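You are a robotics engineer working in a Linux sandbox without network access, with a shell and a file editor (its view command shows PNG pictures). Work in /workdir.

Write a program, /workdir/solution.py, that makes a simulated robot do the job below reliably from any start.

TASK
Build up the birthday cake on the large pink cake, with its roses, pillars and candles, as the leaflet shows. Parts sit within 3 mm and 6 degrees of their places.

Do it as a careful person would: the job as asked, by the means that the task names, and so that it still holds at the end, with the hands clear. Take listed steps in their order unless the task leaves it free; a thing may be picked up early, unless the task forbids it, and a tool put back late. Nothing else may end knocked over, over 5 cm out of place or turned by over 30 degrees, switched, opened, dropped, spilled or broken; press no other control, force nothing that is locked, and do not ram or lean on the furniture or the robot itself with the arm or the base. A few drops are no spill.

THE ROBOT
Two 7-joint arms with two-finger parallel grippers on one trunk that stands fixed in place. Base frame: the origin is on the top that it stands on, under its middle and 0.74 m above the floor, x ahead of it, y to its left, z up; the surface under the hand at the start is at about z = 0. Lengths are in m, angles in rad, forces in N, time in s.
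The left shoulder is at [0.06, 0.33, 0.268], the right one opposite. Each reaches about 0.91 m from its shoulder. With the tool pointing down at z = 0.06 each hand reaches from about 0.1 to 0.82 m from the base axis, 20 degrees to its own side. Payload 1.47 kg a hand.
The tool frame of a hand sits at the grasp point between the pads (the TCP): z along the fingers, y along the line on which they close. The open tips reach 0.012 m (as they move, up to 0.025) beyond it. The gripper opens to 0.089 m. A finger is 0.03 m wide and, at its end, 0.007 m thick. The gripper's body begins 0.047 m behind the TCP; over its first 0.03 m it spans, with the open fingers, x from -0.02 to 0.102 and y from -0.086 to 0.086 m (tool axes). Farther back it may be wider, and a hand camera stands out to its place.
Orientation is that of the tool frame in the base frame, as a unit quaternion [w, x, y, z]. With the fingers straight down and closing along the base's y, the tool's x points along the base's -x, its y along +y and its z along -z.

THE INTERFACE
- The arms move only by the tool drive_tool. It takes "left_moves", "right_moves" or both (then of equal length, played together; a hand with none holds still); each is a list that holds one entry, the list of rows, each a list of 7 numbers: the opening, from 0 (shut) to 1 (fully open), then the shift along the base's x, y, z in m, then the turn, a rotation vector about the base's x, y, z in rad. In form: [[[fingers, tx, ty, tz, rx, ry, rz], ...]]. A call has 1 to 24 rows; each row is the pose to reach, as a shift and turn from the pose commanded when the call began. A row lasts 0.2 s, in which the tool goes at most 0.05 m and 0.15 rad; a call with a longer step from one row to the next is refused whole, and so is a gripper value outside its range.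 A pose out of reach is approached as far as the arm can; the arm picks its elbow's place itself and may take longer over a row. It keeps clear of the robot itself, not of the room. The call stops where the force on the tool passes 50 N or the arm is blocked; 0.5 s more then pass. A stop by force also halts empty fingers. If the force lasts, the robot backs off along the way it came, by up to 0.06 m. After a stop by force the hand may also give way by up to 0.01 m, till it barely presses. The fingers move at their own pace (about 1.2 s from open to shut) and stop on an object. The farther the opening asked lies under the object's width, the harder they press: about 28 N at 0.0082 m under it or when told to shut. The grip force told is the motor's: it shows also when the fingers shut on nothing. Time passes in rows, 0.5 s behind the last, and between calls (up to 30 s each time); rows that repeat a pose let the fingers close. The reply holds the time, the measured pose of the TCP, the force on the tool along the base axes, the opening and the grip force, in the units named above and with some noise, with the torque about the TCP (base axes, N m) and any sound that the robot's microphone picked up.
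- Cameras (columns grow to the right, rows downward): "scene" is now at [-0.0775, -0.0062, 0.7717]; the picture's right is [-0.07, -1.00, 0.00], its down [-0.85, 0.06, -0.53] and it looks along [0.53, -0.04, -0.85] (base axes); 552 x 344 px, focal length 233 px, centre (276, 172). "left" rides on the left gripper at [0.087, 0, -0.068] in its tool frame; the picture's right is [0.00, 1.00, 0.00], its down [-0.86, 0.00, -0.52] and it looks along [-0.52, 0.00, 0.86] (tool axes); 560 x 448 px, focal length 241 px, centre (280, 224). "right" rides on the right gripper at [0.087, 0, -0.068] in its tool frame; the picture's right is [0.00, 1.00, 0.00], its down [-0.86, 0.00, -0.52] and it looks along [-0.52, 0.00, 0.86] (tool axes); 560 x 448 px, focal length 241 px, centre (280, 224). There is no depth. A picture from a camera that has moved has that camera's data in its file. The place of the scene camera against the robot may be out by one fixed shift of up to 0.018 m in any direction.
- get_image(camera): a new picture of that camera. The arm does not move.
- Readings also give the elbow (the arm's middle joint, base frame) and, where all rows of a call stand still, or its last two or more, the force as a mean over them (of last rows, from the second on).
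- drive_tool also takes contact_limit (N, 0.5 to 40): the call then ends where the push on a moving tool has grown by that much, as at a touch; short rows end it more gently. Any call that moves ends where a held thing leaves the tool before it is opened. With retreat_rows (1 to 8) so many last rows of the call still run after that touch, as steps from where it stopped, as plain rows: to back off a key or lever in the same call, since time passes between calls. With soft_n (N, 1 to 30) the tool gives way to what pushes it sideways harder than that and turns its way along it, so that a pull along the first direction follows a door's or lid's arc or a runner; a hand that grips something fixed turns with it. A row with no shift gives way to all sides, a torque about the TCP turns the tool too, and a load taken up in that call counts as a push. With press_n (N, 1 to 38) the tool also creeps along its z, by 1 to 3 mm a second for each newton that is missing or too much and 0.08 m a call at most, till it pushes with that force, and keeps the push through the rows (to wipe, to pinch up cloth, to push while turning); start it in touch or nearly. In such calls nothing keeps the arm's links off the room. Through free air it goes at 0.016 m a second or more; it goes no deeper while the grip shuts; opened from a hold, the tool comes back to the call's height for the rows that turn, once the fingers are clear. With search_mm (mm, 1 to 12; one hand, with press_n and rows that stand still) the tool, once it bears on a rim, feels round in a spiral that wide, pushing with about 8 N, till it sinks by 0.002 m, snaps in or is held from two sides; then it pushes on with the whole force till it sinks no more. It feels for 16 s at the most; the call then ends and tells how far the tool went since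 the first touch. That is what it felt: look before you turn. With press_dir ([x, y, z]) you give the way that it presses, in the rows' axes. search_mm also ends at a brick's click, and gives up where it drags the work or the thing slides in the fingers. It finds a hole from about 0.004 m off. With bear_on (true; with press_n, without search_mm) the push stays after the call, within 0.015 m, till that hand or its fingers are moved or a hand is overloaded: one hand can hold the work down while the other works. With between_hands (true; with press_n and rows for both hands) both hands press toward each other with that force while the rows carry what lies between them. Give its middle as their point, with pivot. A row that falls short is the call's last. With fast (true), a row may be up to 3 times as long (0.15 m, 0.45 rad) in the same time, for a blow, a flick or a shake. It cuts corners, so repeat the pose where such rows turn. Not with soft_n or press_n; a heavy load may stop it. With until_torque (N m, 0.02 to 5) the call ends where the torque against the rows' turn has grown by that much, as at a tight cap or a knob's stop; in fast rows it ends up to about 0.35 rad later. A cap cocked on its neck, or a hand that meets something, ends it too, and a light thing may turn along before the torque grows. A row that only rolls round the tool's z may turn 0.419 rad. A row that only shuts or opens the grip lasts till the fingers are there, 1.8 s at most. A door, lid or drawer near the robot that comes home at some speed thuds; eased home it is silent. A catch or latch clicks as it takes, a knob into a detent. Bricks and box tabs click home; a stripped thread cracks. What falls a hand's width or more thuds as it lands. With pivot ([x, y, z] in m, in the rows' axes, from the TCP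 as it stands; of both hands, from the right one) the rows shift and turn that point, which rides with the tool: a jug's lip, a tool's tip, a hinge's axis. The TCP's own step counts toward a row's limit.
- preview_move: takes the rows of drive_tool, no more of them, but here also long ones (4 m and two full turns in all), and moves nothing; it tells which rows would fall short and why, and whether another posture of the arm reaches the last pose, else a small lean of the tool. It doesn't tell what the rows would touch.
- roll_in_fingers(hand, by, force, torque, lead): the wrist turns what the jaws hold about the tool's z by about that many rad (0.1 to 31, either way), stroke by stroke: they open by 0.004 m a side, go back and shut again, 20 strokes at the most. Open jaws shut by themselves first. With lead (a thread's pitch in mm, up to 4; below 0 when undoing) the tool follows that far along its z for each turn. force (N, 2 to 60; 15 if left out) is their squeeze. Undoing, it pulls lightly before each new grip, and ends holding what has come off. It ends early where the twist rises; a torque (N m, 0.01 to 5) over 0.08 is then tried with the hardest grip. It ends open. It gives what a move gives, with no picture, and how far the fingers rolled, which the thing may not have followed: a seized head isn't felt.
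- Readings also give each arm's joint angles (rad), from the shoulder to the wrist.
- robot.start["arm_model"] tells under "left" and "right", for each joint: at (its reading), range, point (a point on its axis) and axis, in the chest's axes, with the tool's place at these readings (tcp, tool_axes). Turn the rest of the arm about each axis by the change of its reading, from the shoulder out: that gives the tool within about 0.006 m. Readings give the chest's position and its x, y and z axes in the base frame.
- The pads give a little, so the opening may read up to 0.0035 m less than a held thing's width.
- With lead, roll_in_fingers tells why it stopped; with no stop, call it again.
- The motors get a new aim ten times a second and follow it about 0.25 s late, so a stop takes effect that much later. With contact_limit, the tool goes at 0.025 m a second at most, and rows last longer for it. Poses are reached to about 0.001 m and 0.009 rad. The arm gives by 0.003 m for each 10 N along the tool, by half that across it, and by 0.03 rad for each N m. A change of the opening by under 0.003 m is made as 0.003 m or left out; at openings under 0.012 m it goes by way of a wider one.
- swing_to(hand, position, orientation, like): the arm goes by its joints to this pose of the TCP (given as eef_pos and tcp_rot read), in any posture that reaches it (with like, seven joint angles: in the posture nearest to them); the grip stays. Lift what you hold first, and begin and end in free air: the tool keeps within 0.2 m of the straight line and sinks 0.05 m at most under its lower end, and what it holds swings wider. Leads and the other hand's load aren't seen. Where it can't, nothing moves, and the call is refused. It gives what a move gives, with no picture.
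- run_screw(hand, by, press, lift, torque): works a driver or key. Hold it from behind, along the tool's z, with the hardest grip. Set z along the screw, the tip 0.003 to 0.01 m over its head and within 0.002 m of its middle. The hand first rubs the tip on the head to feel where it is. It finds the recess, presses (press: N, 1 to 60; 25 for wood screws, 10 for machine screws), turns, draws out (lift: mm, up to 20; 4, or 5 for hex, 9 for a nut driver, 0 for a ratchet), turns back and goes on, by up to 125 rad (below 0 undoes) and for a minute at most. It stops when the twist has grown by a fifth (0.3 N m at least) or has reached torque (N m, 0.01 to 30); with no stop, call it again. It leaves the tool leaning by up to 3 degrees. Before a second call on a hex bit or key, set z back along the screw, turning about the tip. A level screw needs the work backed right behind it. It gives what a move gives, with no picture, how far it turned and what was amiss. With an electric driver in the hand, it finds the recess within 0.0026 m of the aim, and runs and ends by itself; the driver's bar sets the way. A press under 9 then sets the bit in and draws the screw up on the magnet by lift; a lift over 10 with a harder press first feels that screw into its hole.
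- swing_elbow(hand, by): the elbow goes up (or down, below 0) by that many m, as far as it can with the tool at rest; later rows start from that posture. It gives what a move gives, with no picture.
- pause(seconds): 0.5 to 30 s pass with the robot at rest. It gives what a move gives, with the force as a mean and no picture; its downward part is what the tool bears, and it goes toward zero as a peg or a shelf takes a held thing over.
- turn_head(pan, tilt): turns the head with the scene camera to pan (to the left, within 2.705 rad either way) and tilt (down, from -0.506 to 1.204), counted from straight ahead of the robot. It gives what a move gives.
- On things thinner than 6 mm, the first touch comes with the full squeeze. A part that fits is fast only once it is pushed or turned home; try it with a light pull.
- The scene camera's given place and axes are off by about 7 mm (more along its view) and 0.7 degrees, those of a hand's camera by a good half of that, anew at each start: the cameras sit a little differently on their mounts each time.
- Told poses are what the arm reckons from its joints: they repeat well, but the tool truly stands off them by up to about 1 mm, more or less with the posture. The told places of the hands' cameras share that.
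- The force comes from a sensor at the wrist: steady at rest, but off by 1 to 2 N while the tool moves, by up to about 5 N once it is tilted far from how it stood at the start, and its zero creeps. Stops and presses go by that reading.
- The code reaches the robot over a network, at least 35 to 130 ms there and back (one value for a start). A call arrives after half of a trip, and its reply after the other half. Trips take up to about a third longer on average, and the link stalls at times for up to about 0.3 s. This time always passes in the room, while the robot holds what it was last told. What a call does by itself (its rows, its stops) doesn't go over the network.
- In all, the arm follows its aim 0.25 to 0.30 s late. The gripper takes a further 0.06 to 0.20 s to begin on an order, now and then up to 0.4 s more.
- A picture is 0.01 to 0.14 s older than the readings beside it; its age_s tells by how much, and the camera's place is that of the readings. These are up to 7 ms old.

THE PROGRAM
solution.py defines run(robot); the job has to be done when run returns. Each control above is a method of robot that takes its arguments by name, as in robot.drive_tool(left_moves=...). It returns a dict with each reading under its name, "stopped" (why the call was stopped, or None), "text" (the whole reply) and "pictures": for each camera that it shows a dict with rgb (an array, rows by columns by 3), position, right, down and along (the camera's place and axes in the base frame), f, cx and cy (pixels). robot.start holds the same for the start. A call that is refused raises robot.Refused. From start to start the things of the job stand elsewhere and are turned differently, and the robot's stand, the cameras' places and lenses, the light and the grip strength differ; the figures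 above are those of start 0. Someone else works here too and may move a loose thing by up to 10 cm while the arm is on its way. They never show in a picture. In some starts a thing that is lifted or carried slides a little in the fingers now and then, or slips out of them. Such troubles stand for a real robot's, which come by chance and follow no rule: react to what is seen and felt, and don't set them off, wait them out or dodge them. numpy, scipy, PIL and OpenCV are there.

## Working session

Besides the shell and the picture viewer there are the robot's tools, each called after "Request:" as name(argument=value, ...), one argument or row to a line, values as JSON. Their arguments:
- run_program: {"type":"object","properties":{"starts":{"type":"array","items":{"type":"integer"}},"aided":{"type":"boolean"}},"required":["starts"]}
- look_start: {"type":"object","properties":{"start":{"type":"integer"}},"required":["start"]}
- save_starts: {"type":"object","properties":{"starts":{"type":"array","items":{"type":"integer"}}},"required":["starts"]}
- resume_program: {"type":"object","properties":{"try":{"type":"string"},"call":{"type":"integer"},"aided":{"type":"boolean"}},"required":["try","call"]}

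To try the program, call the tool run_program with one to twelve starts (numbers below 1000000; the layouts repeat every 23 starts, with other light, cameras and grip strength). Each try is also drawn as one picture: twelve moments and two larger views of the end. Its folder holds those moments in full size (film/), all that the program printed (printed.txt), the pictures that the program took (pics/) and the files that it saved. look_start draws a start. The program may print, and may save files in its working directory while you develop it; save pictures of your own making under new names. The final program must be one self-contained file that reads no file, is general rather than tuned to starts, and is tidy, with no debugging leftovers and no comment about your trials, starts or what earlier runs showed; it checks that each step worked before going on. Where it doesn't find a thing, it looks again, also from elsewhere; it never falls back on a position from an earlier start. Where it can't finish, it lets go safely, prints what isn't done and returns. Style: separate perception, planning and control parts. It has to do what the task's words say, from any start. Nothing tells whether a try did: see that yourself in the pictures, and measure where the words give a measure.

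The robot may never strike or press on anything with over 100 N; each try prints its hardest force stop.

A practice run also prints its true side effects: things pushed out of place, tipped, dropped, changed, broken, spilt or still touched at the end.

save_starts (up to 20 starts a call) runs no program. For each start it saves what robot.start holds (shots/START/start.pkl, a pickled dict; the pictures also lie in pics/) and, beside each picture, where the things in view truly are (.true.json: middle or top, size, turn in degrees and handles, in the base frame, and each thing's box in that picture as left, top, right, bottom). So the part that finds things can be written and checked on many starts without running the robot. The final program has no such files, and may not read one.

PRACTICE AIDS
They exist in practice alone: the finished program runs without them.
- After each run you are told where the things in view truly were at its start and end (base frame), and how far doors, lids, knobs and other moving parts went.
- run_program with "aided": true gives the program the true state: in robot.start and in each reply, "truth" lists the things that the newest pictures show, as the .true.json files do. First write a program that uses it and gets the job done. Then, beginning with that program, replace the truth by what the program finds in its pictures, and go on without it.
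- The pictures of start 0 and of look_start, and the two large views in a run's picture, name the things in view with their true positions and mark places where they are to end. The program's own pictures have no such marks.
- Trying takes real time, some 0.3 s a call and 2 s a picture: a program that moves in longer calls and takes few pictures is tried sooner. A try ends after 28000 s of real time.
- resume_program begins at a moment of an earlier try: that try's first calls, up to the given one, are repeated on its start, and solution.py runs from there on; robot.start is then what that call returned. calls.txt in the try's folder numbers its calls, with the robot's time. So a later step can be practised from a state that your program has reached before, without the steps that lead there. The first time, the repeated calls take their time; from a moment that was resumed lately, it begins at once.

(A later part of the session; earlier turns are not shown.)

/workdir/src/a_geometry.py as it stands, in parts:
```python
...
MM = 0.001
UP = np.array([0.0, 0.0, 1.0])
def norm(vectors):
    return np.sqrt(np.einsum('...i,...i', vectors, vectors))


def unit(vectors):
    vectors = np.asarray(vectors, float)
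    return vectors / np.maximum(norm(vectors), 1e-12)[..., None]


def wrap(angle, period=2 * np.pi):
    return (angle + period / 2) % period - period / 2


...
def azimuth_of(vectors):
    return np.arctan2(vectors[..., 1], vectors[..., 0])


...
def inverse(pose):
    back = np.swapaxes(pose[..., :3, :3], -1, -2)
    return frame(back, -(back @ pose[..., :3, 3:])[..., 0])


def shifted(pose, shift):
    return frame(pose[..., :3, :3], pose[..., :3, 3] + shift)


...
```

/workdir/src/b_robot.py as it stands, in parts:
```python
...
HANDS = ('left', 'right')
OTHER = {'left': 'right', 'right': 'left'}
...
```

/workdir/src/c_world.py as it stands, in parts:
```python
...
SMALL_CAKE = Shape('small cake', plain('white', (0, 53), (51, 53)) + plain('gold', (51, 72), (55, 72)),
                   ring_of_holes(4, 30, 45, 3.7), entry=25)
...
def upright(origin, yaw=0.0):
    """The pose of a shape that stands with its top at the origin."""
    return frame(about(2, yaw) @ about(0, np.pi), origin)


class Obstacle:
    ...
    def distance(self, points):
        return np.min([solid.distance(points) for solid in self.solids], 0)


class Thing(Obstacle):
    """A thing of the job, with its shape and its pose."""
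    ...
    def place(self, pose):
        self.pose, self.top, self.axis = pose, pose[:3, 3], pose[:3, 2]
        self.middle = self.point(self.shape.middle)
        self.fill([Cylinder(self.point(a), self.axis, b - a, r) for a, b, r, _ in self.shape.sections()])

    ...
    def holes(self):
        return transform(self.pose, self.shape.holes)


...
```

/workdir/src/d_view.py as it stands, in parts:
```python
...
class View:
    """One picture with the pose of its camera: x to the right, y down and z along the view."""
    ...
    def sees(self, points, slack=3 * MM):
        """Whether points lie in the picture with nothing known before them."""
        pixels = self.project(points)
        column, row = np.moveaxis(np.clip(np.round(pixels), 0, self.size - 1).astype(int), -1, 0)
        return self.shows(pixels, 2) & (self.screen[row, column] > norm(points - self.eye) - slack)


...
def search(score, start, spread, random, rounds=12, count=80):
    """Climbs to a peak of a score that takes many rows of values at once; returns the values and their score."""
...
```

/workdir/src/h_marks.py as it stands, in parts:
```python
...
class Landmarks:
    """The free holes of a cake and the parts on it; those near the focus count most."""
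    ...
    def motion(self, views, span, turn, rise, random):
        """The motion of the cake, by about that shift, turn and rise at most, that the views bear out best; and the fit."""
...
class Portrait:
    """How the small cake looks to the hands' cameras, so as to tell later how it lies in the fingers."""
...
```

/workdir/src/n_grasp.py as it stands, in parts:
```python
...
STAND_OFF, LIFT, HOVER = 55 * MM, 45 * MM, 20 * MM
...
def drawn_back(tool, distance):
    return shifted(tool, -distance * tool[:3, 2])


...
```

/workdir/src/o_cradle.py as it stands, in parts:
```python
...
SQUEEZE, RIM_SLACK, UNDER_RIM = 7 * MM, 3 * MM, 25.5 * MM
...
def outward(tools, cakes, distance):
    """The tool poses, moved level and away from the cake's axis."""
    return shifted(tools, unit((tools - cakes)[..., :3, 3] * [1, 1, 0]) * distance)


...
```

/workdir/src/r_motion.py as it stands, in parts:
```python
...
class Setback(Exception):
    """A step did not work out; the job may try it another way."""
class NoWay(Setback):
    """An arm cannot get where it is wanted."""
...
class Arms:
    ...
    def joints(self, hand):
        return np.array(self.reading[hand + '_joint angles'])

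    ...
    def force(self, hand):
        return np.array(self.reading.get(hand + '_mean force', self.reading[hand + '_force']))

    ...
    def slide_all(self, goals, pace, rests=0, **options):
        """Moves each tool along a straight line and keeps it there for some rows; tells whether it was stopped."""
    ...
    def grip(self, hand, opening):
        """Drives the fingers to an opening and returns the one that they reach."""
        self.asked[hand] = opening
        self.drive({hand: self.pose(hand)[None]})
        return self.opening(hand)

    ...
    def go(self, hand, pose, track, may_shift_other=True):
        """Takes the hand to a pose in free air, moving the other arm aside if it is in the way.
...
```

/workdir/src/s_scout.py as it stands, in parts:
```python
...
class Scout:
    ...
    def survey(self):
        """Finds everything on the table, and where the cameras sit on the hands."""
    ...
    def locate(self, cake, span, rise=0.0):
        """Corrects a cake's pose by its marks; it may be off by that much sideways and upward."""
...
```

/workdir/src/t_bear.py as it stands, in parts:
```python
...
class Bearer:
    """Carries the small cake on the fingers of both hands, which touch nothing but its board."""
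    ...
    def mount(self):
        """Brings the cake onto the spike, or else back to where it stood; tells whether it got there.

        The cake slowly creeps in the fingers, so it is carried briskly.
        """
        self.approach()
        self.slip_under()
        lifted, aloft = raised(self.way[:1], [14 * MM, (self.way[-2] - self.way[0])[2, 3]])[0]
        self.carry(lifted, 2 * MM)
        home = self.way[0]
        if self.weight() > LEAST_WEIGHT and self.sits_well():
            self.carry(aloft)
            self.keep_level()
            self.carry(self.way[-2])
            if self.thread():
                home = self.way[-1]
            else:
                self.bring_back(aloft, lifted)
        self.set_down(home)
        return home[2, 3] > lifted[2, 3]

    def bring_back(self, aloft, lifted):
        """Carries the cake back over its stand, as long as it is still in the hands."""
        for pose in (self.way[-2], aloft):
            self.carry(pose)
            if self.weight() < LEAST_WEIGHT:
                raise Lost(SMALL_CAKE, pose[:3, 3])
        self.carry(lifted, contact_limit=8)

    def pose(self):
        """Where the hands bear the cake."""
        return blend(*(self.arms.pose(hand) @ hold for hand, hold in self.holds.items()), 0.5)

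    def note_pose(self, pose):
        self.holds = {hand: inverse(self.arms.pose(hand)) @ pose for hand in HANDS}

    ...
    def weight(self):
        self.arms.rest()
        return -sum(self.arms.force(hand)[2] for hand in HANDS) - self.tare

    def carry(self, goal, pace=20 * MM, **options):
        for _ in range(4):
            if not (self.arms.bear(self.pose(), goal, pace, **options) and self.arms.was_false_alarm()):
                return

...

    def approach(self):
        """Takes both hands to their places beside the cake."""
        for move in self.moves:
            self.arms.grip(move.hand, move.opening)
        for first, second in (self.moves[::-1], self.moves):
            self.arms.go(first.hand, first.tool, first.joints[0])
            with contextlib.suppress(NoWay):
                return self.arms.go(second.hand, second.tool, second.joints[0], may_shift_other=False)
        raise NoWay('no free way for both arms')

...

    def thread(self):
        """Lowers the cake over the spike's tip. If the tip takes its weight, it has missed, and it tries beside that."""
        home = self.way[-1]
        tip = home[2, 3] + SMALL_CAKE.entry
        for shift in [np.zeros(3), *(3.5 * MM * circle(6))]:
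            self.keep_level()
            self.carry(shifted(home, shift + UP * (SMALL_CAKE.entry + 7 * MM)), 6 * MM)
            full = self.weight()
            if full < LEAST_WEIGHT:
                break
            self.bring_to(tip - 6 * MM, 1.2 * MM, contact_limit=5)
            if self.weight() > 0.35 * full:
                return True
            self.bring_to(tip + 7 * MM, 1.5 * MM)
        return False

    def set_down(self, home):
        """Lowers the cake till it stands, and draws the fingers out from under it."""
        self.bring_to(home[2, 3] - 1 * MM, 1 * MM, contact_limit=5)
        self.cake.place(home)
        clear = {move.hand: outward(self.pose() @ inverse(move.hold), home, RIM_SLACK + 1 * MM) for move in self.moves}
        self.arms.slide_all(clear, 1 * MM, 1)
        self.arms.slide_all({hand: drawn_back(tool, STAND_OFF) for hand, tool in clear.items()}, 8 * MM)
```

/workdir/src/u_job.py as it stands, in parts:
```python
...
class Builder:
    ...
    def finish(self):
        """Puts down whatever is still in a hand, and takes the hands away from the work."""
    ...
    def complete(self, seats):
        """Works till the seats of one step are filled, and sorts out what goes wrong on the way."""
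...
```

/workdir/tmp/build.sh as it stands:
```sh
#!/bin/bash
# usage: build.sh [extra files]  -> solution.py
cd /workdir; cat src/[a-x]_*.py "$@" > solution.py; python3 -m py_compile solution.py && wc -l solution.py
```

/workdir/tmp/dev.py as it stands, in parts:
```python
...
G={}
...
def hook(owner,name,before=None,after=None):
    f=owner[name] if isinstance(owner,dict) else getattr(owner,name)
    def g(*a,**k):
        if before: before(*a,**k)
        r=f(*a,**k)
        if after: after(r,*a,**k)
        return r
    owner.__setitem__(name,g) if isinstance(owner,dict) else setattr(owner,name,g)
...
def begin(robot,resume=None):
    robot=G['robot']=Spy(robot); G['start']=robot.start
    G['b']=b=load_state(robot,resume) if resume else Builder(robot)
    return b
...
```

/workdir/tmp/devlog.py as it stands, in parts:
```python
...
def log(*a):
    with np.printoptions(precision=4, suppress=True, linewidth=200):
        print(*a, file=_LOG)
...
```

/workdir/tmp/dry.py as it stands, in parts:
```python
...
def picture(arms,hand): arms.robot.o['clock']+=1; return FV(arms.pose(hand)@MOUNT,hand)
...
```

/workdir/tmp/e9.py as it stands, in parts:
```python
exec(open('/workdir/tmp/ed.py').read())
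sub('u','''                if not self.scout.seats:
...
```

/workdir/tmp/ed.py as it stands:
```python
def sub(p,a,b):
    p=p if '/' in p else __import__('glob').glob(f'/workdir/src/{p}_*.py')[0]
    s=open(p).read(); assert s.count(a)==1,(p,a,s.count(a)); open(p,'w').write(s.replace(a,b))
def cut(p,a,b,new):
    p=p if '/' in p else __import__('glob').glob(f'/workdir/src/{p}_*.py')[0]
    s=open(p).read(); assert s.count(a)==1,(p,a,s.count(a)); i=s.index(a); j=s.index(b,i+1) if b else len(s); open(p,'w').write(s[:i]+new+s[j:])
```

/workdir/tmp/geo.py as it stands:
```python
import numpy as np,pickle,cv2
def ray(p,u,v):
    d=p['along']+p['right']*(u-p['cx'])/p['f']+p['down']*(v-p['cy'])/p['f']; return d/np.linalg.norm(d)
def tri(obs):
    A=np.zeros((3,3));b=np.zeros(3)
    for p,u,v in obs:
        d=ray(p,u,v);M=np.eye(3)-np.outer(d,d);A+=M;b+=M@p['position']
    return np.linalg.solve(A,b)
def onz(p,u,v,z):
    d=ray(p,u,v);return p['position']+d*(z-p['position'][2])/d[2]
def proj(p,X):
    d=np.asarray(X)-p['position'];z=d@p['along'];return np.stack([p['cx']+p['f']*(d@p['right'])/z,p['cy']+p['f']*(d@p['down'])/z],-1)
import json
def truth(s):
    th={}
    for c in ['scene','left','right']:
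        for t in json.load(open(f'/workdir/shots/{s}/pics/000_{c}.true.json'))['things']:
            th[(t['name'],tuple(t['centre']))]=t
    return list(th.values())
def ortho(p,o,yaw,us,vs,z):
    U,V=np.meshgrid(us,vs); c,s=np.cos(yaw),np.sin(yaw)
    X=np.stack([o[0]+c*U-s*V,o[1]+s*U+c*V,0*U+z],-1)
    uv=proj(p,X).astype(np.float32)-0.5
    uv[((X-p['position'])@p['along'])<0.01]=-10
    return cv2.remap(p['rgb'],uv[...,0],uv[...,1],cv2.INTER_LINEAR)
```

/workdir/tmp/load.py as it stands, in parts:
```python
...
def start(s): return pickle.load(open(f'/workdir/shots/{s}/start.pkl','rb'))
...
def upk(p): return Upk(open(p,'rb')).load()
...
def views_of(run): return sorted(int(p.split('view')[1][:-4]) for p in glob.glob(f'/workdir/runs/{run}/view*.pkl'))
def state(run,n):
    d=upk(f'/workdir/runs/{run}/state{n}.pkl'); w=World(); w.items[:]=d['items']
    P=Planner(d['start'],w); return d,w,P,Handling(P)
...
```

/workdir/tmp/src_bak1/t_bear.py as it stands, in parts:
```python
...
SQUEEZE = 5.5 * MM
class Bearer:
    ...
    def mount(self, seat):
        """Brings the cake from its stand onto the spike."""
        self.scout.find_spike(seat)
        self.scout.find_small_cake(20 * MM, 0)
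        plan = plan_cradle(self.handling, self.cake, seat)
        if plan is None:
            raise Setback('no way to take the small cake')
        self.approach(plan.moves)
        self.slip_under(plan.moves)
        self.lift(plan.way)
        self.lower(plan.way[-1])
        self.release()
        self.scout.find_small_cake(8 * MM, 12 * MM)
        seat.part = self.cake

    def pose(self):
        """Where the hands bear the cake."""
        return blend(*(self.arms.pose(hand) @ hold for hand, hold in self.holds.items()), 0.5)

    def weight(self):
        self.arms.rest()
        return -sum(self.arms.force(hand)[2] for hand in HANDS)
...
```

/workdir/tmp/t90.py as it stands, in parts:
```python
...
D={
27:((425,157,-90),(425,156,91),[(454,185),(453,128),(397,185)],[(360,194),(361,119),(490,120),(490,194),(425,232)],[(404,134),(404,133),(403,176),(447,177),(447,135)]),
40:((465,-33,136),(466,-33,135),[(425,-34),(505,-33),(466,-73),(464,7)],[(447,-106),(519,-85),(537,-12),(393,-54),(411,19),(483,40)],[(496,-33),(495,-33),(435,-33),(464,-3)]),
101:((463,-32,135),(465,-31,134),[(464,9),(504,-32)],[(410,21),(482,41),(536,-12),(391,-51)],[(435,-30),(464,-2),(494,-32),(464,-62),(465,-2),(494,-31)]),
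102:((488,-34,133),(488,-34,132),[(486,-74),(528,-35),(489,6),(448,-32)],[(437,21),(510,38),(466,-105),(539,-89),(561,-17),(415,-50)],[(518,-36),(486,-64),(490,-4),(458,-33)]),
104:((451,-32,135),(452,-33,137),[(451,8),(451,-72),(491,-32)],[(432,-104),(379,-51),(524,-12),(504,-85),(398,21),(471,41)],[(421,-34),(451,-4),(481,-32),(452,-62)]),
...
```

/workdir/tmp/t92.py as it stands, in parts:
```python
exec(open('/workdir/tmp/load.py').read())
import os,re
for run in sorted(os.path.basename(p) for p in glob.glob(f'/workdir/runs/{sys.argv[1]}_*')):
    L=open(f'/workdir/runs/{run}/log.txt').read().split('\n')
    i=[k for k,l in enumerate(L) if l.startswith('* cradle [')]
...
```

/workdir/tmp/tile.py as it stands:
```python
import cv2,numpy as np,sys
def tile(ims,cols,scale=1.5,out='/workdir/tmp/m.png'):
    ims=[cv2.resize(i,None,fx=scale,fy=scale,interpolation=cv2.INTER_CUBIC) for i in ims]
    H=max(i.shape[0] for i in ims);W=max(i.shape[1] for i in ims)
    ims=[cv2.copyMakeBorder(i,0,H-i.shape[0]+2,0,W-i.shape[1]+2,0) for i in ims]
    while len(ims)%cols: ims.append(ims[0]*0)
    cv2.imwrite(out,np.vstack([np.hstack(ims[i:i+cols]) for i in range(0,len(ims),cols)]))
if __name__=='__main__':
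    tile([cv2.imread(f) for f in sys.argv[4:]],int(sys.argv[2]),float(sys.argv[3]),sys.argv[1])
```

```bash
cd /workdir && cat > tmp/t93.py <<'EOF'
import sys,re,glob
for p in sorted(glob.glob(f'runs/{sys.argv[1]}_start*/calls.txt')):
    L=[l.split() for l in open(p)]
    t=''.join({'d':'d','s':'s','p':'.','g':'I','t':'T'}[l[3][0]] for l in L)
    for m in re.finditer(r'\.d+\.IId\.II[d.I]*s[s.I]*',t): print(p.split('/')[1],m.start()+1,m.group())
EOF
python3 tmp/t93.py 034
cat > tmp/t94.py <<'EOF'
exec(open('/workdir/tmp/load.py').read())
import os,re
for run in sorted(os.path.basename(p) for p in glob.glob(f'/workdir/runs/{sys.argv[1]}_*')):
    L=open(f'/workdir/runs/{run}/log.txt').read()
    m=re.search(r'NOTE SMALL\n(?:.*\n)*?== STATE (\d+)',L)
    if not m: continue
    n=int(m.group(1)); d=upk(f'/workdir/runs/{run}/state{n}.pkl'); sc=d['scout']
    T={}
    for k in views_of(run):
        if n-8<k<=n:
            for t in upk(f'/workdir/runs/{run}/view{k}.pkl').truth or []: T[t['name']]=t
    big,sm=T['large pink cake'],T['small white cake']
    print(run,'est',np.round((sc['small'].top-sc['cake'].top)[:2]*1000,1),round(float(np.degrees(wrap(azimuth_of(sc['small'].pose[:3,0])-azimuth_of(sc['cake'].pose[:3,0]),np.pi/2))),1),'true',np.round(np.subtract(sm['centre'],big['centre'])[:2]*1000),(sm['yaw']-big['yaw']+45)%90-45,'bigerr',np.round((sc['cake'].top[:2]-big['centre'][:2])*1000,1),'smallerr',np.round((sc['small'].top[:2]-sm['centre'][:2])*1000,1))
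EOF
python3 tmp/t94.py 028; python3 tmp/t94.py 026; python3 tmp/t94.py 025; python3 tmp/t94.py 024
```

```text
034_start101 515 .d.IId.IId.IId.IId.d.ddds.Is.Iss.Isssss.I
034_start102 564 .d.IId.IId.IId.IId.d.dddsss.Iss.Iss.Is.I
034_start104 593 .d.IId.IId.IId.IId.d.ddds.Iss.Is.Iss.I
034_start105 553 .d.IId.IId.IId.IId.d.ddds.Is.Iss.Is.I
034_start107 498 .d.IId.IId.IId.IId.d.ddds.Is.Is.Iss.I
034_start110 563 .d.IId.IId.IId.IId.d.ddds.Iss.Is.Iss.I
034_start111 605 .d.IId.IId.IId.IId.d.ddds.Is.Iss.Iss.I
034_start116 528 .d.IId.IId.IId.IId.d.ddds.Is.Iss.Iss.I
034_start118 503 .d.IId.IId.IId.IId.d.ddds.Is.Is.Is.I
034_start121 601 .d.IId.IId.IId.IId.d.ddds.Is.Iss.Iss.I
034_start27 619 .d.IId.IId.IId.IId.d.ddds.Is.Is.Is.I
034_start40 498 .d.IId.IId.IId.IId.d.ddds.Is.Is.Iss.I
028_start22 est [-0.6 -0.9] -0.1 true [ 0. -1.] 0.0 bigerr [ 0.4 -0.7] smallerr [-0.2 -0.6]
028_start48 est [-0.6  0. ] -1.1 true [0. 0.] -1.0 bigerr [ 0.4 -0.1] smallerr [-0.2 -0. ]
028_start50 est [0.2 1.6] 1.1 true [-1.  1.] 1.0 bigerr [-0.8 -0. ] smallerr [0.5 0.5]
028_start52 est [0.1 0.3] -1.3 true [0. 0.] -1.0 bigerr [-0.1 -0.6] smallerr [-0.1 -0.3]
028_start53 est [-0.8 -0.7] -0.0 true [-1.  0.] 0.0 bigerr [-1.2  0.1] smallerr [-0.9 -0.7]
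028_start57 est [-0.2  0.8] 0.2 true [0. 1.] 1.0 bigerr [-0.3  0.9] smallerr [-0.5  0.7]
028_start58 est [1.  0.2] 1.7 true [1. 1.] 2.0 bigerr [0.3 1.7] smallerr [0.3 0.9]
028_start59 est [-0.4 -0.2] -0.9 true [1. 0.] 0.0 bigerr [0.7 0.1] smallerr [-0.7 -0.1]
028_start61 est [ 0.1 -0.7] -0.2 true [0. 0.] 0.0 bigerr [ 0.1 -0.2] smallerr [ 0.2 -0.9]
028_start62 est [ 0.4 -0.1] -0.0 true [1. 1.] 0.0 bigerr [0.3 0.5] smallerr [-0.3 -0.7]
028_start64 est [-0.6 -0.8] -0.7 true [0. 0.] -1.0 bigerr [-0.4 -0.2] smallerr [-1.  -0.9]
```

```bash
cd /workdir && sed -n 40,80p tmp/load.py; cat > tmp/t95.py <<'EOF'
exec(open('/workdir/tmp/load.py').read())
from PIL import Image
from t90 import D
rnd=np.random.default_rng(0)
def pv(p):
    j=json.load(open(p)); j['rgb']=np.array(Image.open(p[:-4]+'png').convert('RGB')); return View(j,p.split('_')[-1][:-5])
for s,n0 in eval(sys.argv[1]):
    b,sm=D[s][:2]; small=Thing(SMALL_CAKE,upright(np.array([sm[0],sm[1],197.5])*MM,np.radians(b[2])))
    js=sorted(glob.glob(f'runs/034_start{s}/pics/*.json'),key=lambda p:int(p.split('/')[-1].split('_')[0]))
    out=[]
    for p in js:
        n=int(p.split('/')[-1].split('_')[0])
        if n<n0+18 or n>n0+240 or 'scene' in p: continue
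        v=pv(p)
        if norm(v.eye-small.top)>0.3 or unit(v.eye-small.top)[2]<0.55 or not v.sees(small.holes()).all(): continue
        m,fit=Landmarks(small,[0,1,2,3],[],small.top).motion([v],8*MM,0.15,0,rnd)
        if fit>0.25: out.append(f'{n}:{np.degrees(azimuth_of(m[:3,0])):.1f}({fit:.2f})')
    print(s,'final',(sm[2]-b[2]+45)%90-45,' '.join(out))
EOF
python3 tmp/t95.py "[(121,601),(104,593),(105,553),(111,605),(27,619)]"
```

```text
    d=calibrated(s); board,lf,casts=pickle.load(open(f'/workdir/tmp/lay{s}.pkl','rb'))
    for v in d['hand']: v.tints=v.tints-casts[v.hand].astype(np.float32)
    w=World(); del w.items[1:]; w.add(board_at(board)); w.add(leaflet_at(lf)); w.add(Thing(BIG_CAKE,d['cake']))
    c=transform(board,STAND_PLACE[None])[0]*[1,1,0]+UP*0.093
    sp,fit=match_holes([v.past() for v in d['hand']],SMALL_CAKE,upright(c),0.02,np.radians(np.arange(0,90,1.0)))
    w.add(Thing(SMALL_CAKE,sp)); d.update(world=w,board=board,leaflet=lf,small=sp,smallfit=fit); return d
KEY={'red rose':'red sugar','yellow rose':'yellow sugar','pillar':'pillar','holder':'holder','candle':'twist','plate':'separator'}
def centre(t): return t.point((0.039 if t.shape is PLATE else t.shape.length)/2)
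def match(t,T):
    c=centre(t); T=[x for x in T if KEY[t.name] in x['name']]
    if not T: return None,np.ones(3),0
    x=min(T,key=lambda x:norm(c-x['centre'])); return x,c-x['centre'],np.degrees(angle_between(t.axis,-UP))-x['tilt']
def draw(im,v,t,col=(255,0,255),k=1,o=(0,0)):
    ol=outline_of(t.shape); tw=v.eye-t.top; i=int(round(angle_between(tw,t.axis)/ol.STEP))
    for p in v.project(t.top+ol.points[i,:48]@axes_along(t.axis,tw).T): cv2.circle(im,tuple(np.round(((p-o+.5)*k-.5)*16).astype(int)),12,col,-1,cv2.LINE_AA,4)
def crop(v,t,half=None,out=150,extra=()):
    p=v.project(t.point(t.shape.length/2)); half=half or int(max(t.shape.length*.75,t.shape.radius*1.3)*v.focal/norm(v.eye-t.top)); o=np.round(p).astype(int)-half; k=out/(2*half)
    M=np.array([[k,0,-o[0]*k+(k-1)/2],[0,k,-o[1]*k+(k-1)/2]],float); im=cv2.warpAffine(bgr(v),M,(out,out),flags=cv2.INTER_CUBIC)
    draw(im,v,t,k=k,o=o)
    for e in extra: draw(im,v,e,(0,255,0),k,o)
    return im
_dev=open('/workdir/tmp/dev.py').read()
SHAPES={s.name:s for s in (PLATE,*ROSES.values(),CANDLE,PILLAR,HOLDER,BIG_CAKE,SMALL_CAKE,FOOT,BOARD)}
class Upk(pickle.Unpickler):
    def persistent_load(s,p): return SHAPES[p[1]] if p[0]=='shape' else globals()[p[1]] if p[0]=='class' else None
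def upk(p): return Upk(open(p,'rb')).load()
def vw(run,n,pose=None):
    v=upk(f'/workdir/runs/{run}/view{n}.pkl'); v.tints=tints_of(v.rgb)-(v.cast if v.cast is not None else 0)
    if pose is not None: v.pose=pose
    return v
def views_of(run): return sorted(int(p.split('view')[1][:-4]) for p in glob.glob(f'/workdir/runs/{run}/view*.pkl'))
def state(run,n):
    d=upk(f'/workdir/runs/{run}/state{n}.pkl'); w=World(); w.items[:]=d['items']
    P=Planner(d['start'],w); return d,w,P,Handling(P)
def desc(m): return None if m is None else f'{m.hand[0]} {"E" if abs(m.hold[1,2])>.7 else "b"}{np.degrees(np.arctan2(m.hold[0,2],m.hold[2,2])):.0f} t{np.degrees(angle_between(m.tool[:3,2],-UP)):.0f} w{m.opening*1000:.0f} c{m.cost:.1f}'Traceback (most recent call last):
  File "/workdir/tmp/t95.py", line 15, in <module>
    if norm(v.eye-small.top)>0.3 or unit(v.eye-small.top)[2]<0.55 or not v.sees(small.holes()).all(): continue
                                                                         ~~~~~~^^^^^^^^^^^^^^^
  File "<string>", line 692, in sees
AttributeError: 'View' object has no attribute 'screen'
```

```bash
cd /workdir && sed -i 's/v=pv(p)/v=pv(p).past()/' tmp/t95.py && python3 tmp/t95.py "[(121,601),(104,593),(105,553),(111,605),(27,619)]"
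```

```text
121 final -4 679:-4.0(0.46) 711:-4.0(0.49) 723:-4.1(0.33) 748:1.8(0.25) 755:-3.7(0.29)
104 final 2 669:1.7(0.57) 696:-1.4(0.27) 699:1.6(0.60) 710:1.4(0.42) 733:-0.1(0.26) 737:1.2(0.42) 748:-3.4(0.25) 772:1.9(0.26)
105 final -2 627:-2.6(0.29) 630:-0.1(0.28) 653:-2.0(0.38) 669:-1.9(0.37) 707:-1.9(0.29)
111 final -2 682:-2.3(0.39) 685:-3.1(0.51) 712:-2.4(0.41) 723:-2.3(0.28) 840:0.2(0.29)
27 final 1 697:1.6(0.56) 740:1.6(0.43) 743:2.1(0.34) 755:2.0(0.41) 762:1.9(0.44) 767:1.9(0.41) 782:2.3(0.31) 794:1.4(0.33) 816:1.7(0.37)
```

```bash
cd /workdir && cat > tmp/e.py <<'EOF'
exec(open('/workdir/tmp/ed.py').read())
sub('t',"""        self.approach()
        self.slip_under()
        lifted, aloft""","""        self.approach(0)
        self.slip_under()
        lifted, aloft""")
sub('t',"""    def bring_back(self, aloft, lifted):""",'''    def true_up(self):
        """Lifts the mounted cake a little on its spike, and sets it down nearer to its place."""
        self.approach(-1)
        self.slip_under()
        for pose in (self.pose(), self.way[-1]):
            self.carry(shifted(pose, UP * 6 * MM), 1.5 * MM, contact_limit=6)
        self.set_down(self.way[-1])

    def bring_back(self, aloft, lifted):''')
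cut('t','''    def approach(self):''','''    def thread(self):''','''    def beside(self, pose, back, slack=RIM_SLACK):
        """The tool poses for a cake at that pose, with the fingers just clear of its rim and drawn back that far."""
        return {move.hand: drawn_back(outward(pose @ inverse(move.hold), pose, slack), back) for move in self.moves}

    def closer(self, tools, distance):
        """The tool poses, each moved level toward the other by that distance."""
        sides = {hand: unit((tool - self.cake.pose)[:3, 3] * [1, 1, 0]) for hand, tool in tools.items()}
        return {hand: shifted(tools[hand], distance * unit(sides[OTHER[hand]] - sides[hand])) for hand in HANDS}

    def approach(self, end):
        """Takes both hands to their places beside the cake, at the given end of its way."""
        tools = self.beside(self.way[end], STAND_OFF)
        for move in self.moves:
            self.arms.grip(move.hand, move.opening)
        for first, second in (self.moves[::-1], self.moves):
            self.arms.go(first.hand, tools[first.hand], first.joints[end])
            with contextlib.suppress(NoWay):
                return self.arms.go(second.hand, tools[second.hand], second.joints[end], may_shift_other=False)
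        raise NoWay('no free way for both arms')

    def slip_under(self):
        """Slides the fingers down beside the cake's board, and then in under its rim."""
        for back, pace in ((25 * MM, 10 * MM), (0, 3 * MM)):
            if self.arms.slide_all(self.beside(self.cake.pose, back), pace, 2, contact_limit=5):
                self.arms.slide_all(self.beside(self.cake.pose, STAND_OFF), 10 * MM)
                raise Setback('the fingers met something on their way under the small cake')
        self.tare = self.weight()
        self.arms.slide_all(self.closer(self.beside(self.cake.pose, 0, 0), SQUEEZE), 1 * MM, 2, contact_limit=14)
        self.note_pose(self.cake.pose)
        self.portrait = Portrait([self.arms.picture(hand) for hand in HANDS], self.cake, self.arms.planner.random)

''')
s=open('/workdir/src/t_bear.py').read()
i=s.index("        clear = {move.hand: outward(self.pose()")
s=s[:i]+'''        self.release()

    def release(self):
        """Takes the hands straight apart, so as not to turn the cake, and then away."""
        self.arms.slide_all(self.closer({hand: self.arms.pose(hand) for hand in HANDS}, -SQUEEZE), 1 * MM, 1)
        self.arms.slide_all(self.beside(self.cake.pose, 0, RIM_SLACK + 1 * MM), 1.5 * MM, 1)
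        self.arms.slide_all(self.beside(self.cake.pose, STAND_OFF, RIM_SLACK + 1 * MM), 8 * MM)


'''
open('/workdir/src/t_bear.py','w').write(s)
EOF
python3 tmp/e.py; cat tmp/ed.py; sed -n '/def drawn_back/,/^def /p;/def backed/,/^def /p' src/*.py
cat > tmp/r3.py <<'EOF'
def peek(B,tag):
    A=B.arms; A.picture('left'); T={t['name']:t for t in G['robot'].truth or []}; t=T.get('small white cake'); G['big']=T.get('large pink cake',G.get('big'))
    if t: log('* PEEK',tag,np.round(np.subtract(t['centre'],G['big']['centre'])*1000),'yaw',(t['yaw']-G['big']['yaw']+45)%90-45,'tilt',t['tilt'],'hands yaw %.1f'%np.degrees(wrap(azimuth_of(B.pose()[:3,0])-azimuth_of(B.way[-1][:3,0]))),np.round((B.pose()-B.way[-1])[:3,3]*1000,1),A.force('left'),A.force('right'))
def old_release(self):
    home=self.cake.pose
    clear = {move.hand: outward(self.pose() @ inverse(move.hold), home, RIM_SLACK + 1 * MM) for move in self.moves}
    self.arms.slide_all(clear, 1 * MM, 1); peek(self,'apart')
    self.arms.slide_all({hand: drawn_back(tool, STAND_OFF) for hand, tool in clear.items()}, 8 * MM)
new_release=Bearer.release
def release(B):
    G['B']=B; peek(B,'down '+G['mode']); (old_release if G['mode']=='old' else new_release)(B); peek(B,'away')
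Bearer.release=release
hook(Bearer,'slip_under',after=lambda r,B:peek(B,'squeezed'))
hook(Bearer,'set_down',before=lambda B,h:peek(B,'aloft'))
def run(robot):
    b=begin(robot,globals().get('RESUME')); sc=b.scout; G['mode']='old'
    def est(): log('* EST',np.round((sc.small.top-sc.cake.top)[:2]*1000,1),round(float(np.degrees(wrap(azimuth_of(sc.small.pose[:3,0])-azimuth_of(sc.cake.pose[:3,0]),np.pi/2))),1))
    try:
        sc.survey()
        for seats in sc.seats[1:4]: b.complete(seats)
        est()
        for G['mode'] in ('new','old','new','old','new'):
            G['B'].true_up(); sc.locate(sc.small,8*MM,12*MM); est()
    except Exception: log(traceback.format_exc()); print(traceback.format_exc()[-300:])
    b.finish()
EOF
bash tmp/build.sh tmp/devlog.py tmp/dev.py tmp/r3.py
```

```text
def sub(p,a,b):
    p=p if '/' in p else __import__('glob').glob(f'/workdir/src/{p}_*.py')[0]
    s=open(p).read(); assert s.count(a)==1,(p,a,s.count(a)); open(p,'w').write(s.replace(a,b))
def cut(p,a,b,new):
    p=p if '/' in p else __import__('glob').glob(f'/workdir/src/{p}_*.py')[0]
    s=open(p).read(); assert s.count(a)==1,(p,a,s.count(a)); i=s.index(a); j=s.index(b,i+1) if b else len(s); open(p,'w').write(s[:i]+new+s[j:])
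def backed(tools, distances):
    """The tool poses (n, 4, 4), drawn back along the fingers by each of the distances."""
    return tools[:, None] @ frame(origin=-np.outer(distances, UP))


def drawn_back(tool, distance):
def drawn_back(tool, distance):
    return shifted(tool, -distance * tool[:3, 2])


def raised(poses, heights):
3023 solution.py
```

```bash
cd /workdir && cat > tmp/e.py <<'EOF'
exec(open('/workdir/tmp/ed.py').read())
sub('t',"""        self.arms.slide_all(self.closer({hand: self.arms.pose(hand) for hand in HANDS}, -SQUEEZE), 1 * MM, 1)
        self.arms.slide_all(self.beside(self.cake.pose, 0, RIM_SLACK + 1 * MM), 1.5 * MM, 1)
        self.arms.slide_all(self.beside(self.cake.pose, STAND_OFF, RIM_SLACK + 1 * MM), 8 * MM)
""","""        pose = self.pose()
        self.arms.slide_all(self.closer({hand: self.arms.pose(hand) for hand in HANDS}, -SQUEEZE), 1 * MM, 1)
        self.arms.slide_all(self.beside(pose, 0, RIM_SLACK + 1 * MM), 1.5 * MM, 1)
        self.arms.slide_all(self.beside(pose, STAND_OFF, RIM_SLACK + 1 * MM), 8 * MM)
""")
EOF
python3 tmp/e.py; bash tmp/build.sh tmp/devlog.py tmp/dev.py tmp/r3.py
```

```text
3024 solution.py
```

Request:
run_program(
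  starts=[121,104,105,101,27],
  aided=true,
)

```text
start 121: the program ran to its end; ended at 713 s after 488 calls; force stops 0; side effects: none; picture: runs/035_start121/film.png
truly, at the start (base frame, m): large pink cake middle [0.519, 0.191, 0.049], turned 3.0 degrees; spiked cake pillar middle [0.535, -0.337, 0.011], turned 108.0 degrees; spiked cake pillar middle [0.489, -0.127, 0.021], turned 53.0 degrees; spiked cake pillar middle [0.586, -0.248, 0.02], turned -11.0 degrees; spiked cake pillar middle [0.325, -0.075, 0.011], turned -175.0 degrees; red sugar rose middle [0.398, -0.277, 0.019], turned -120.0 degrees; yellow sugar rose middle [0.457, -0.242, 0.029], turned 14.0 degrees; red sugar rose middle [0.435, -0.185, 0.029], turned 172.0 degrees; yellow sugar rose middle [0.633, -0.056, 0.029], turned 0.0 degrees; red sugar rose middle [0.611, -0.318, 0.011], turned -12.0 degrees; yellow sugar rose middle [0.617, -0.006, 0.029], turned -157.0 degrees; separator plate middle [0.505, -0.04, 0.03], turned 90.0 degrees; small white cake middle [0.445, 0.44, 0.066], turned 90.0 degrees; gold candle holder middle [0.273, 0.286, 0.008], turned 83.0 degrees; blue twist candle middle [0.62, 0.365, 0.039], turned 90.0 degrees; gold candle holder middle [0.363, 0.22, 0.027], turned -88.0 degrees
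truly, at the end (base frame, m): large pink cake middle [0.519, 0.19, 0.049], turned 3.0 degrees; red sugar rose middle [0.398, -0.277, 0.019], turned -120.0 degrees; yellow sugar rose middle [0.457, -0.242, 0.029], turned 14.0 degrees; red sugar rose middle [0.435, -0.185, 0.029], turned 172.0 degrees; yellow sugar rose middle [0.633, -0.056, 0.029], turned 0.0 degrees; red sugar rose middle [0.611, -0.318, 0.011], turned -12.0 degrees; yellow sugar rose middle [0.617, -0.006, 0.029], turned -157.0 degrees; small white cake middle [0.519, 0.19, 0.17], turned 94.0 degrees; gold candle holder middle [0.363, 0.22, 0.027], turned -88.0 degrees; cake leaflet middle [0.192, -0.017, 0.133], turned 84.0 degrees; slate grey cake board middle [0.505, 0.15, 0.023], turned 90.0 degrees

start 104: the program ran to its end; ended at 1023 s after 691 calls; force stops 0; side effects: none; picture: runs/035_start104/film.png
truly, at the start (base frame, m): large pink cake middle [0.451, -0.032, 0.049], turned 135.0 degrees; spiked cake pillar middle [0.559, -0.409, 0.011], turned -131.0 degrees; spiked cake pillar middle [0.692, -0.116, 0.021], turned -31.0 degrees; spiked cake pillar middle [0.634, -0.292, 0.027], turned 140.0 degrees; spiked cake pillar middle [0.665, -0.291, 0.021], turned -157.0 degrees; red sugar rose middle [0.471, -0.23, 0.029], turned -146.0 degrees; yellow sugar rose middle [0.617, -0.262, 0.029], turned 129.0 degrees; red sugar rose middle [0.784, -0.148, 0.016], turned -14.0 degrees; red sugar rose middle [0.69, -0.245, 0.029], turned 126.0 degrees; yellow sugar rose middle [0.555, 0.061, 0.029], turned -43.0 degrees; separator plate middle [0.586, -0.166, 0.03], turned 135.0 degrees; small white cake middle [0.203, 0.131, 0.066], turned 135.0 degrees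; blue twist candle middle [0.38, 0.201, 0.039], turned 135.0 degrees; gold candle holder middle [0.341, 0.071, 0.027], turned -147.0 degrees; blue twist candle middle [0.345, 0.237, 0.039], turned 135.0 degrees; blue twist candle middle [0.309, 0.272, 0.039], turned 135.0 degrees
truly, at the end (base frame, m): large pink cake middle [0.451, -0.032, 0.049], turned 135.0 degrees; spiked cake pillar middle [0.491, -0.032, 0.101], turned -36.0 degrees; red sugar rose middle [0.471, -0.23, 0.029], turned -146.0 degrees; yellow sugar rose middle [0.611, -0.241, 0.021], turned -161.0 degrees; red sugar rose middle [0.784, -0.148, 0.016], turned -14.0 degrees; red sugar rose middle [0.699, -0.313, 0.021], turned -176.0 degrees; yellow sugar rose middle [0.555, 0.061, 0.029], turned -43.0 degrees; small white cake middle [0.452, -0.033, 0.17], turned 136.0 degrees; gold candle holder middle [0.232, 0.009, 0.027], turned 96.0 degrees; gold candle holder middle [0.341, 0.071, 0.027], turned -147.0 degrees; blue twist candle middle [0.345, 0.237, 0.039], turned 135.0 degrees; gold candle holder middle [0.222, 0.271, 0.027], turned -88.0 degrees; blue twist candle middle [0.309, 0.272, 0.039], turned 135.0 degrees; gold candle holder middle [0.157, 0.223, 0.027], turned 91.0 degrees; blue twist candle middle [0.274, 0.307, 0.039], turned 135.0 degrees; cake leaflet middle [0.452, -0.456, 0.133], turned 139.0 degrees

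start 105: the program ran to its end; ended at 694 s after 488 calls; force stops 0; side effects: none; picture: runs/035_start105/film.png
truly, at the start (base frame, m): large pink cake middle [0.428, -0.055, 0.049], turned 132.0 degrees; spiked cake pillar middle [0.579, -0.449, 0.019], turned -86.0 degrees; spiked cake pillar middle [0.643, -0.336, 0.022], turned -144.0 degrees; spiked cake pillar middle [0.586, -0.015, 0.019], turned -60.0 degrees; spiked cake pillar middle [0.599, -0.289, 0.022], turned 143.0 degrees; red sugar rose middle [0.664, -0.121, 0.029], turned 116.0 degrees; yellow sugar rose middle [0.672, -0.368, 0.029], turned 41.0 degrees; red sugar rose middle [0.772, -0.293, 0.029], turned 100.0 degrees; yellow sugar rose middle [0.447, -0.411, 0.014], turned -26.0 degrees; red sugar rose middle [0.641, -0.426, 0.029], turned 138.0 degrees; yellow sugar rose middle [0.802, -0.239, 0.016], turned 138.0 degrees; separator plate middle [0.556, -0.195, 0.03], turned 132.0 degrees; small white cake middle [0.188, 0.119, 0.066], turned 132.0 degrees; gold candle holder middle [0.581, -0.103, 0.027], turned 37.0 degrees; blue twist candle middle [0.368, 0.181, 0.039], turned 132.0 degrees; gold candle holder middle [0.327, 0.074, 0.027], turned 116.0 degrees
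truly, at the end (base frame, m): large pink cake middle [0.428, -0.055, 0.049], turned 132.0 degrees; red sugar rose middle [0.664, -0.121, 0.029], turned 116.0 degrees; yellow sugar rose middle [0.447, -0.411, 0.014], turned -26.0 degrees; small white cake middle [0.428, -0.056, 0.17], turned 132.0 degrees; gold candle holder middle [0.581, -0.103, 0.027], turned 37.0 degrees; blue twist candle middle [0.368, 0.181, 0.039], turned 132.0 degrees; gold candle holder middle [0.327, 0.074, 0.027], turned 116.0 degrees; blue twist candle middle [0.334, 0.218, 0.039], turned 132.0 degrees; gold candle holder middle [0.142, 0.211, 0.027], turned 0.0 degrees; blue twist candle middle [0.3, 0.255, 0.039], turned 132.0 degrees; blue twist candle middle [0.267, 0.292, 0.039], turned 132.0 degrees; slate grey cake board middle [0.428, -0.055, 0.023], turned 132.0 degrees; cake leaflet middle [0.415, -0.545, 0.133], turned 128.0 degrees

start 101: the program ran to its end; ended at 967 s after 577 calls; force stops 0; side effects: none; picture: runs/035_start101/film.png
truly, at the start (base frame, m): large pink cake middle [0.463, -0.032, 0.049], turned 135.0 degrees; spiked cake pillar middle [0.64, -0.078, 0.022], turned 151.0 degrees; spiked cake pillar middle [0.567, -0.204, 0.022], turned -58.0 degrees; spiked cake pillar middle [0.711, -0.161, 0.021], turned -133.0 degrees; spiked cake pillar middle [0.751, -0.207, 0.021], turned 54.0 degrees; yellow sugar rose middle [0.568, 0.09, 0.019], turned -74.0 degrees; red sugar rose middle [0.627, -0.239, 0.029], turned 180.0 degrees; yellow sugar rose middle [0.764, -0.261, 0.031], turned 135.0 degrees; red sugar rose middle [0.815, -0.256, 0.029], turned -105.0 degrees; yellow sugar rose middle [0.394, -0.172, 0.029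], turned -69.0 degrees; separator plate middle [0.727, -0.377, 0.025], turned -74.0 degrees; small white cake middle [0.216, 0.131, 0.066], turned 135.0 degrees; gold candle holder middle [0.315, 0.077, 0.027], turned 45.0 degrees; blue twist candle middle [0.392, 0.202, 0.039], turned 135.0 degrees; gold candle holder middle [0.301, 0.003, 0.027], turned -74.0 degrees; blue twist candle middle [0.357, 0.237, 0.039], turned 135.0 degrees
truly, at the end (base frame, m): large pink cake middle [0.463, -0.032, 0.049], turned 135.0 degrees; spiked cake pillar middle [0.463, -0.071, 0.101], turned 7.0 degrees; red sugar rose middle [0.856, -0.215, 0.029], turned 148.0 degrees; yellow sugar rose middle [0.568, 0.09, 0.019], turned -74.0 degrees; red sugar rose middle [0.627, -0.239, 0.029], turned 180.0 degrees; yellow sugar rose middle [0.764, -0.261, 0.031], turned 135.0 degrees; red sugar rose middle [0.815, -0.256, 0.029], turned -105.0 degrees; yellow sugar rose middle [0.394, -0.172, 0.029], turned -69.0 degrees; small white cake middle [0.463, -0.032, 0.17], turned 135.0 degrees; gold candle holder middle [0.315, 0.077, 0.027], turned 45.0 degrees; blue twist candle middle [0.392, 0.202, 0.039], turned 135.0 degrees; gold candle holder middle [0.301, 0.003, 0.027], turned -74.0 degrees; gold candle holder middle [0.242, 0.25, 0.027], turned 100.0 degrees; slate grey cake board middle [0.463, -0.032, 0.023], turned 135.0 degrees; cake leaflet middle [0.402, -0.499, 0.133], turned 118.0 degrees

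start 27: the program ran to its end; ended at 704 s after 492 calls; force stops 0; side effects: none; picture: runs/035_start27/film.png
truly, at the start (base frame, m): large pink cake middle [0.425, 0.157, 0.049], turned -90.0 degrees; spiked cake pillar middle [0.33, -0.004, 0.011], turned 177.0 degrees; spiked cake pillar middle [0.445, -0.194, 0.021], turned -35.0 degrees; spiked cake pillar middle [0.368, -0.047, 0.046], turned 27.0 degrees; spiked cake pillar middle [0.607, -0.28, 0.036], turned 52.0 degrees; red sugar rose middle [0.604, 0.022, 0.029], turned -162.0 degrees; yellow sugar rose middle [0.488, -0.168, 0.029], turned -160.0 degrees; red sugar rose middle [0.443, -0.262, 0.029], turned -82.0 degrees; yellow sugar rose middle [0.591, -0.066, 0.021], turned -115.0 degrees; red sugar rose middle [0.557, -0.276, 0.019], turned 152.0 degrees; yellow sugar rose middle [0.646, 0.147, 0.029], turned 5.0 degrees; separator plate middle [0.505, -0.04, 0.03], turned 90.0 degrees; small white cake middle [0.445, 0.44, 0.066], turned 90.0 degrees; gold candle holder middle [0.646, 0.22, 0.027], turned 166.0 degrees; blue twist candle middle [0.62, 0.365, 0.039], turned 90.0 degrees; gold candle holder middle [0.573, 0.293, 0.027], turned 15.0 degrees
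truly, at the end (base frame, m): large pink cake middle [0.425, 0.157, 0.049], turned -90.0 degrees; red sugar rose middle [0.604, 0.022, 0.029], turned -162.0 degrees; yellow sugar rose middle [0.488, -0.168, 0.029], turned -160.0 degrees; red sugar rose middle [0.443, -0.262, 0.029], turned -82.0 degrees; yellow sugar rose middle [0.591, -0.066, 0.021], turned -115.0 degrees; red sugar rose middle [0.557, -0.276, 0.019], turned 152.0 degrees; small white cake middle [0.426, 0.156, 0.17], turned 91.0 degrees; cake leaflet middle [0.185, -0.058, 0.133], turned 91.0 degrees; slate grey cake board middle [0.505, 0.15, 0.023], turned 90.0 degrees
```

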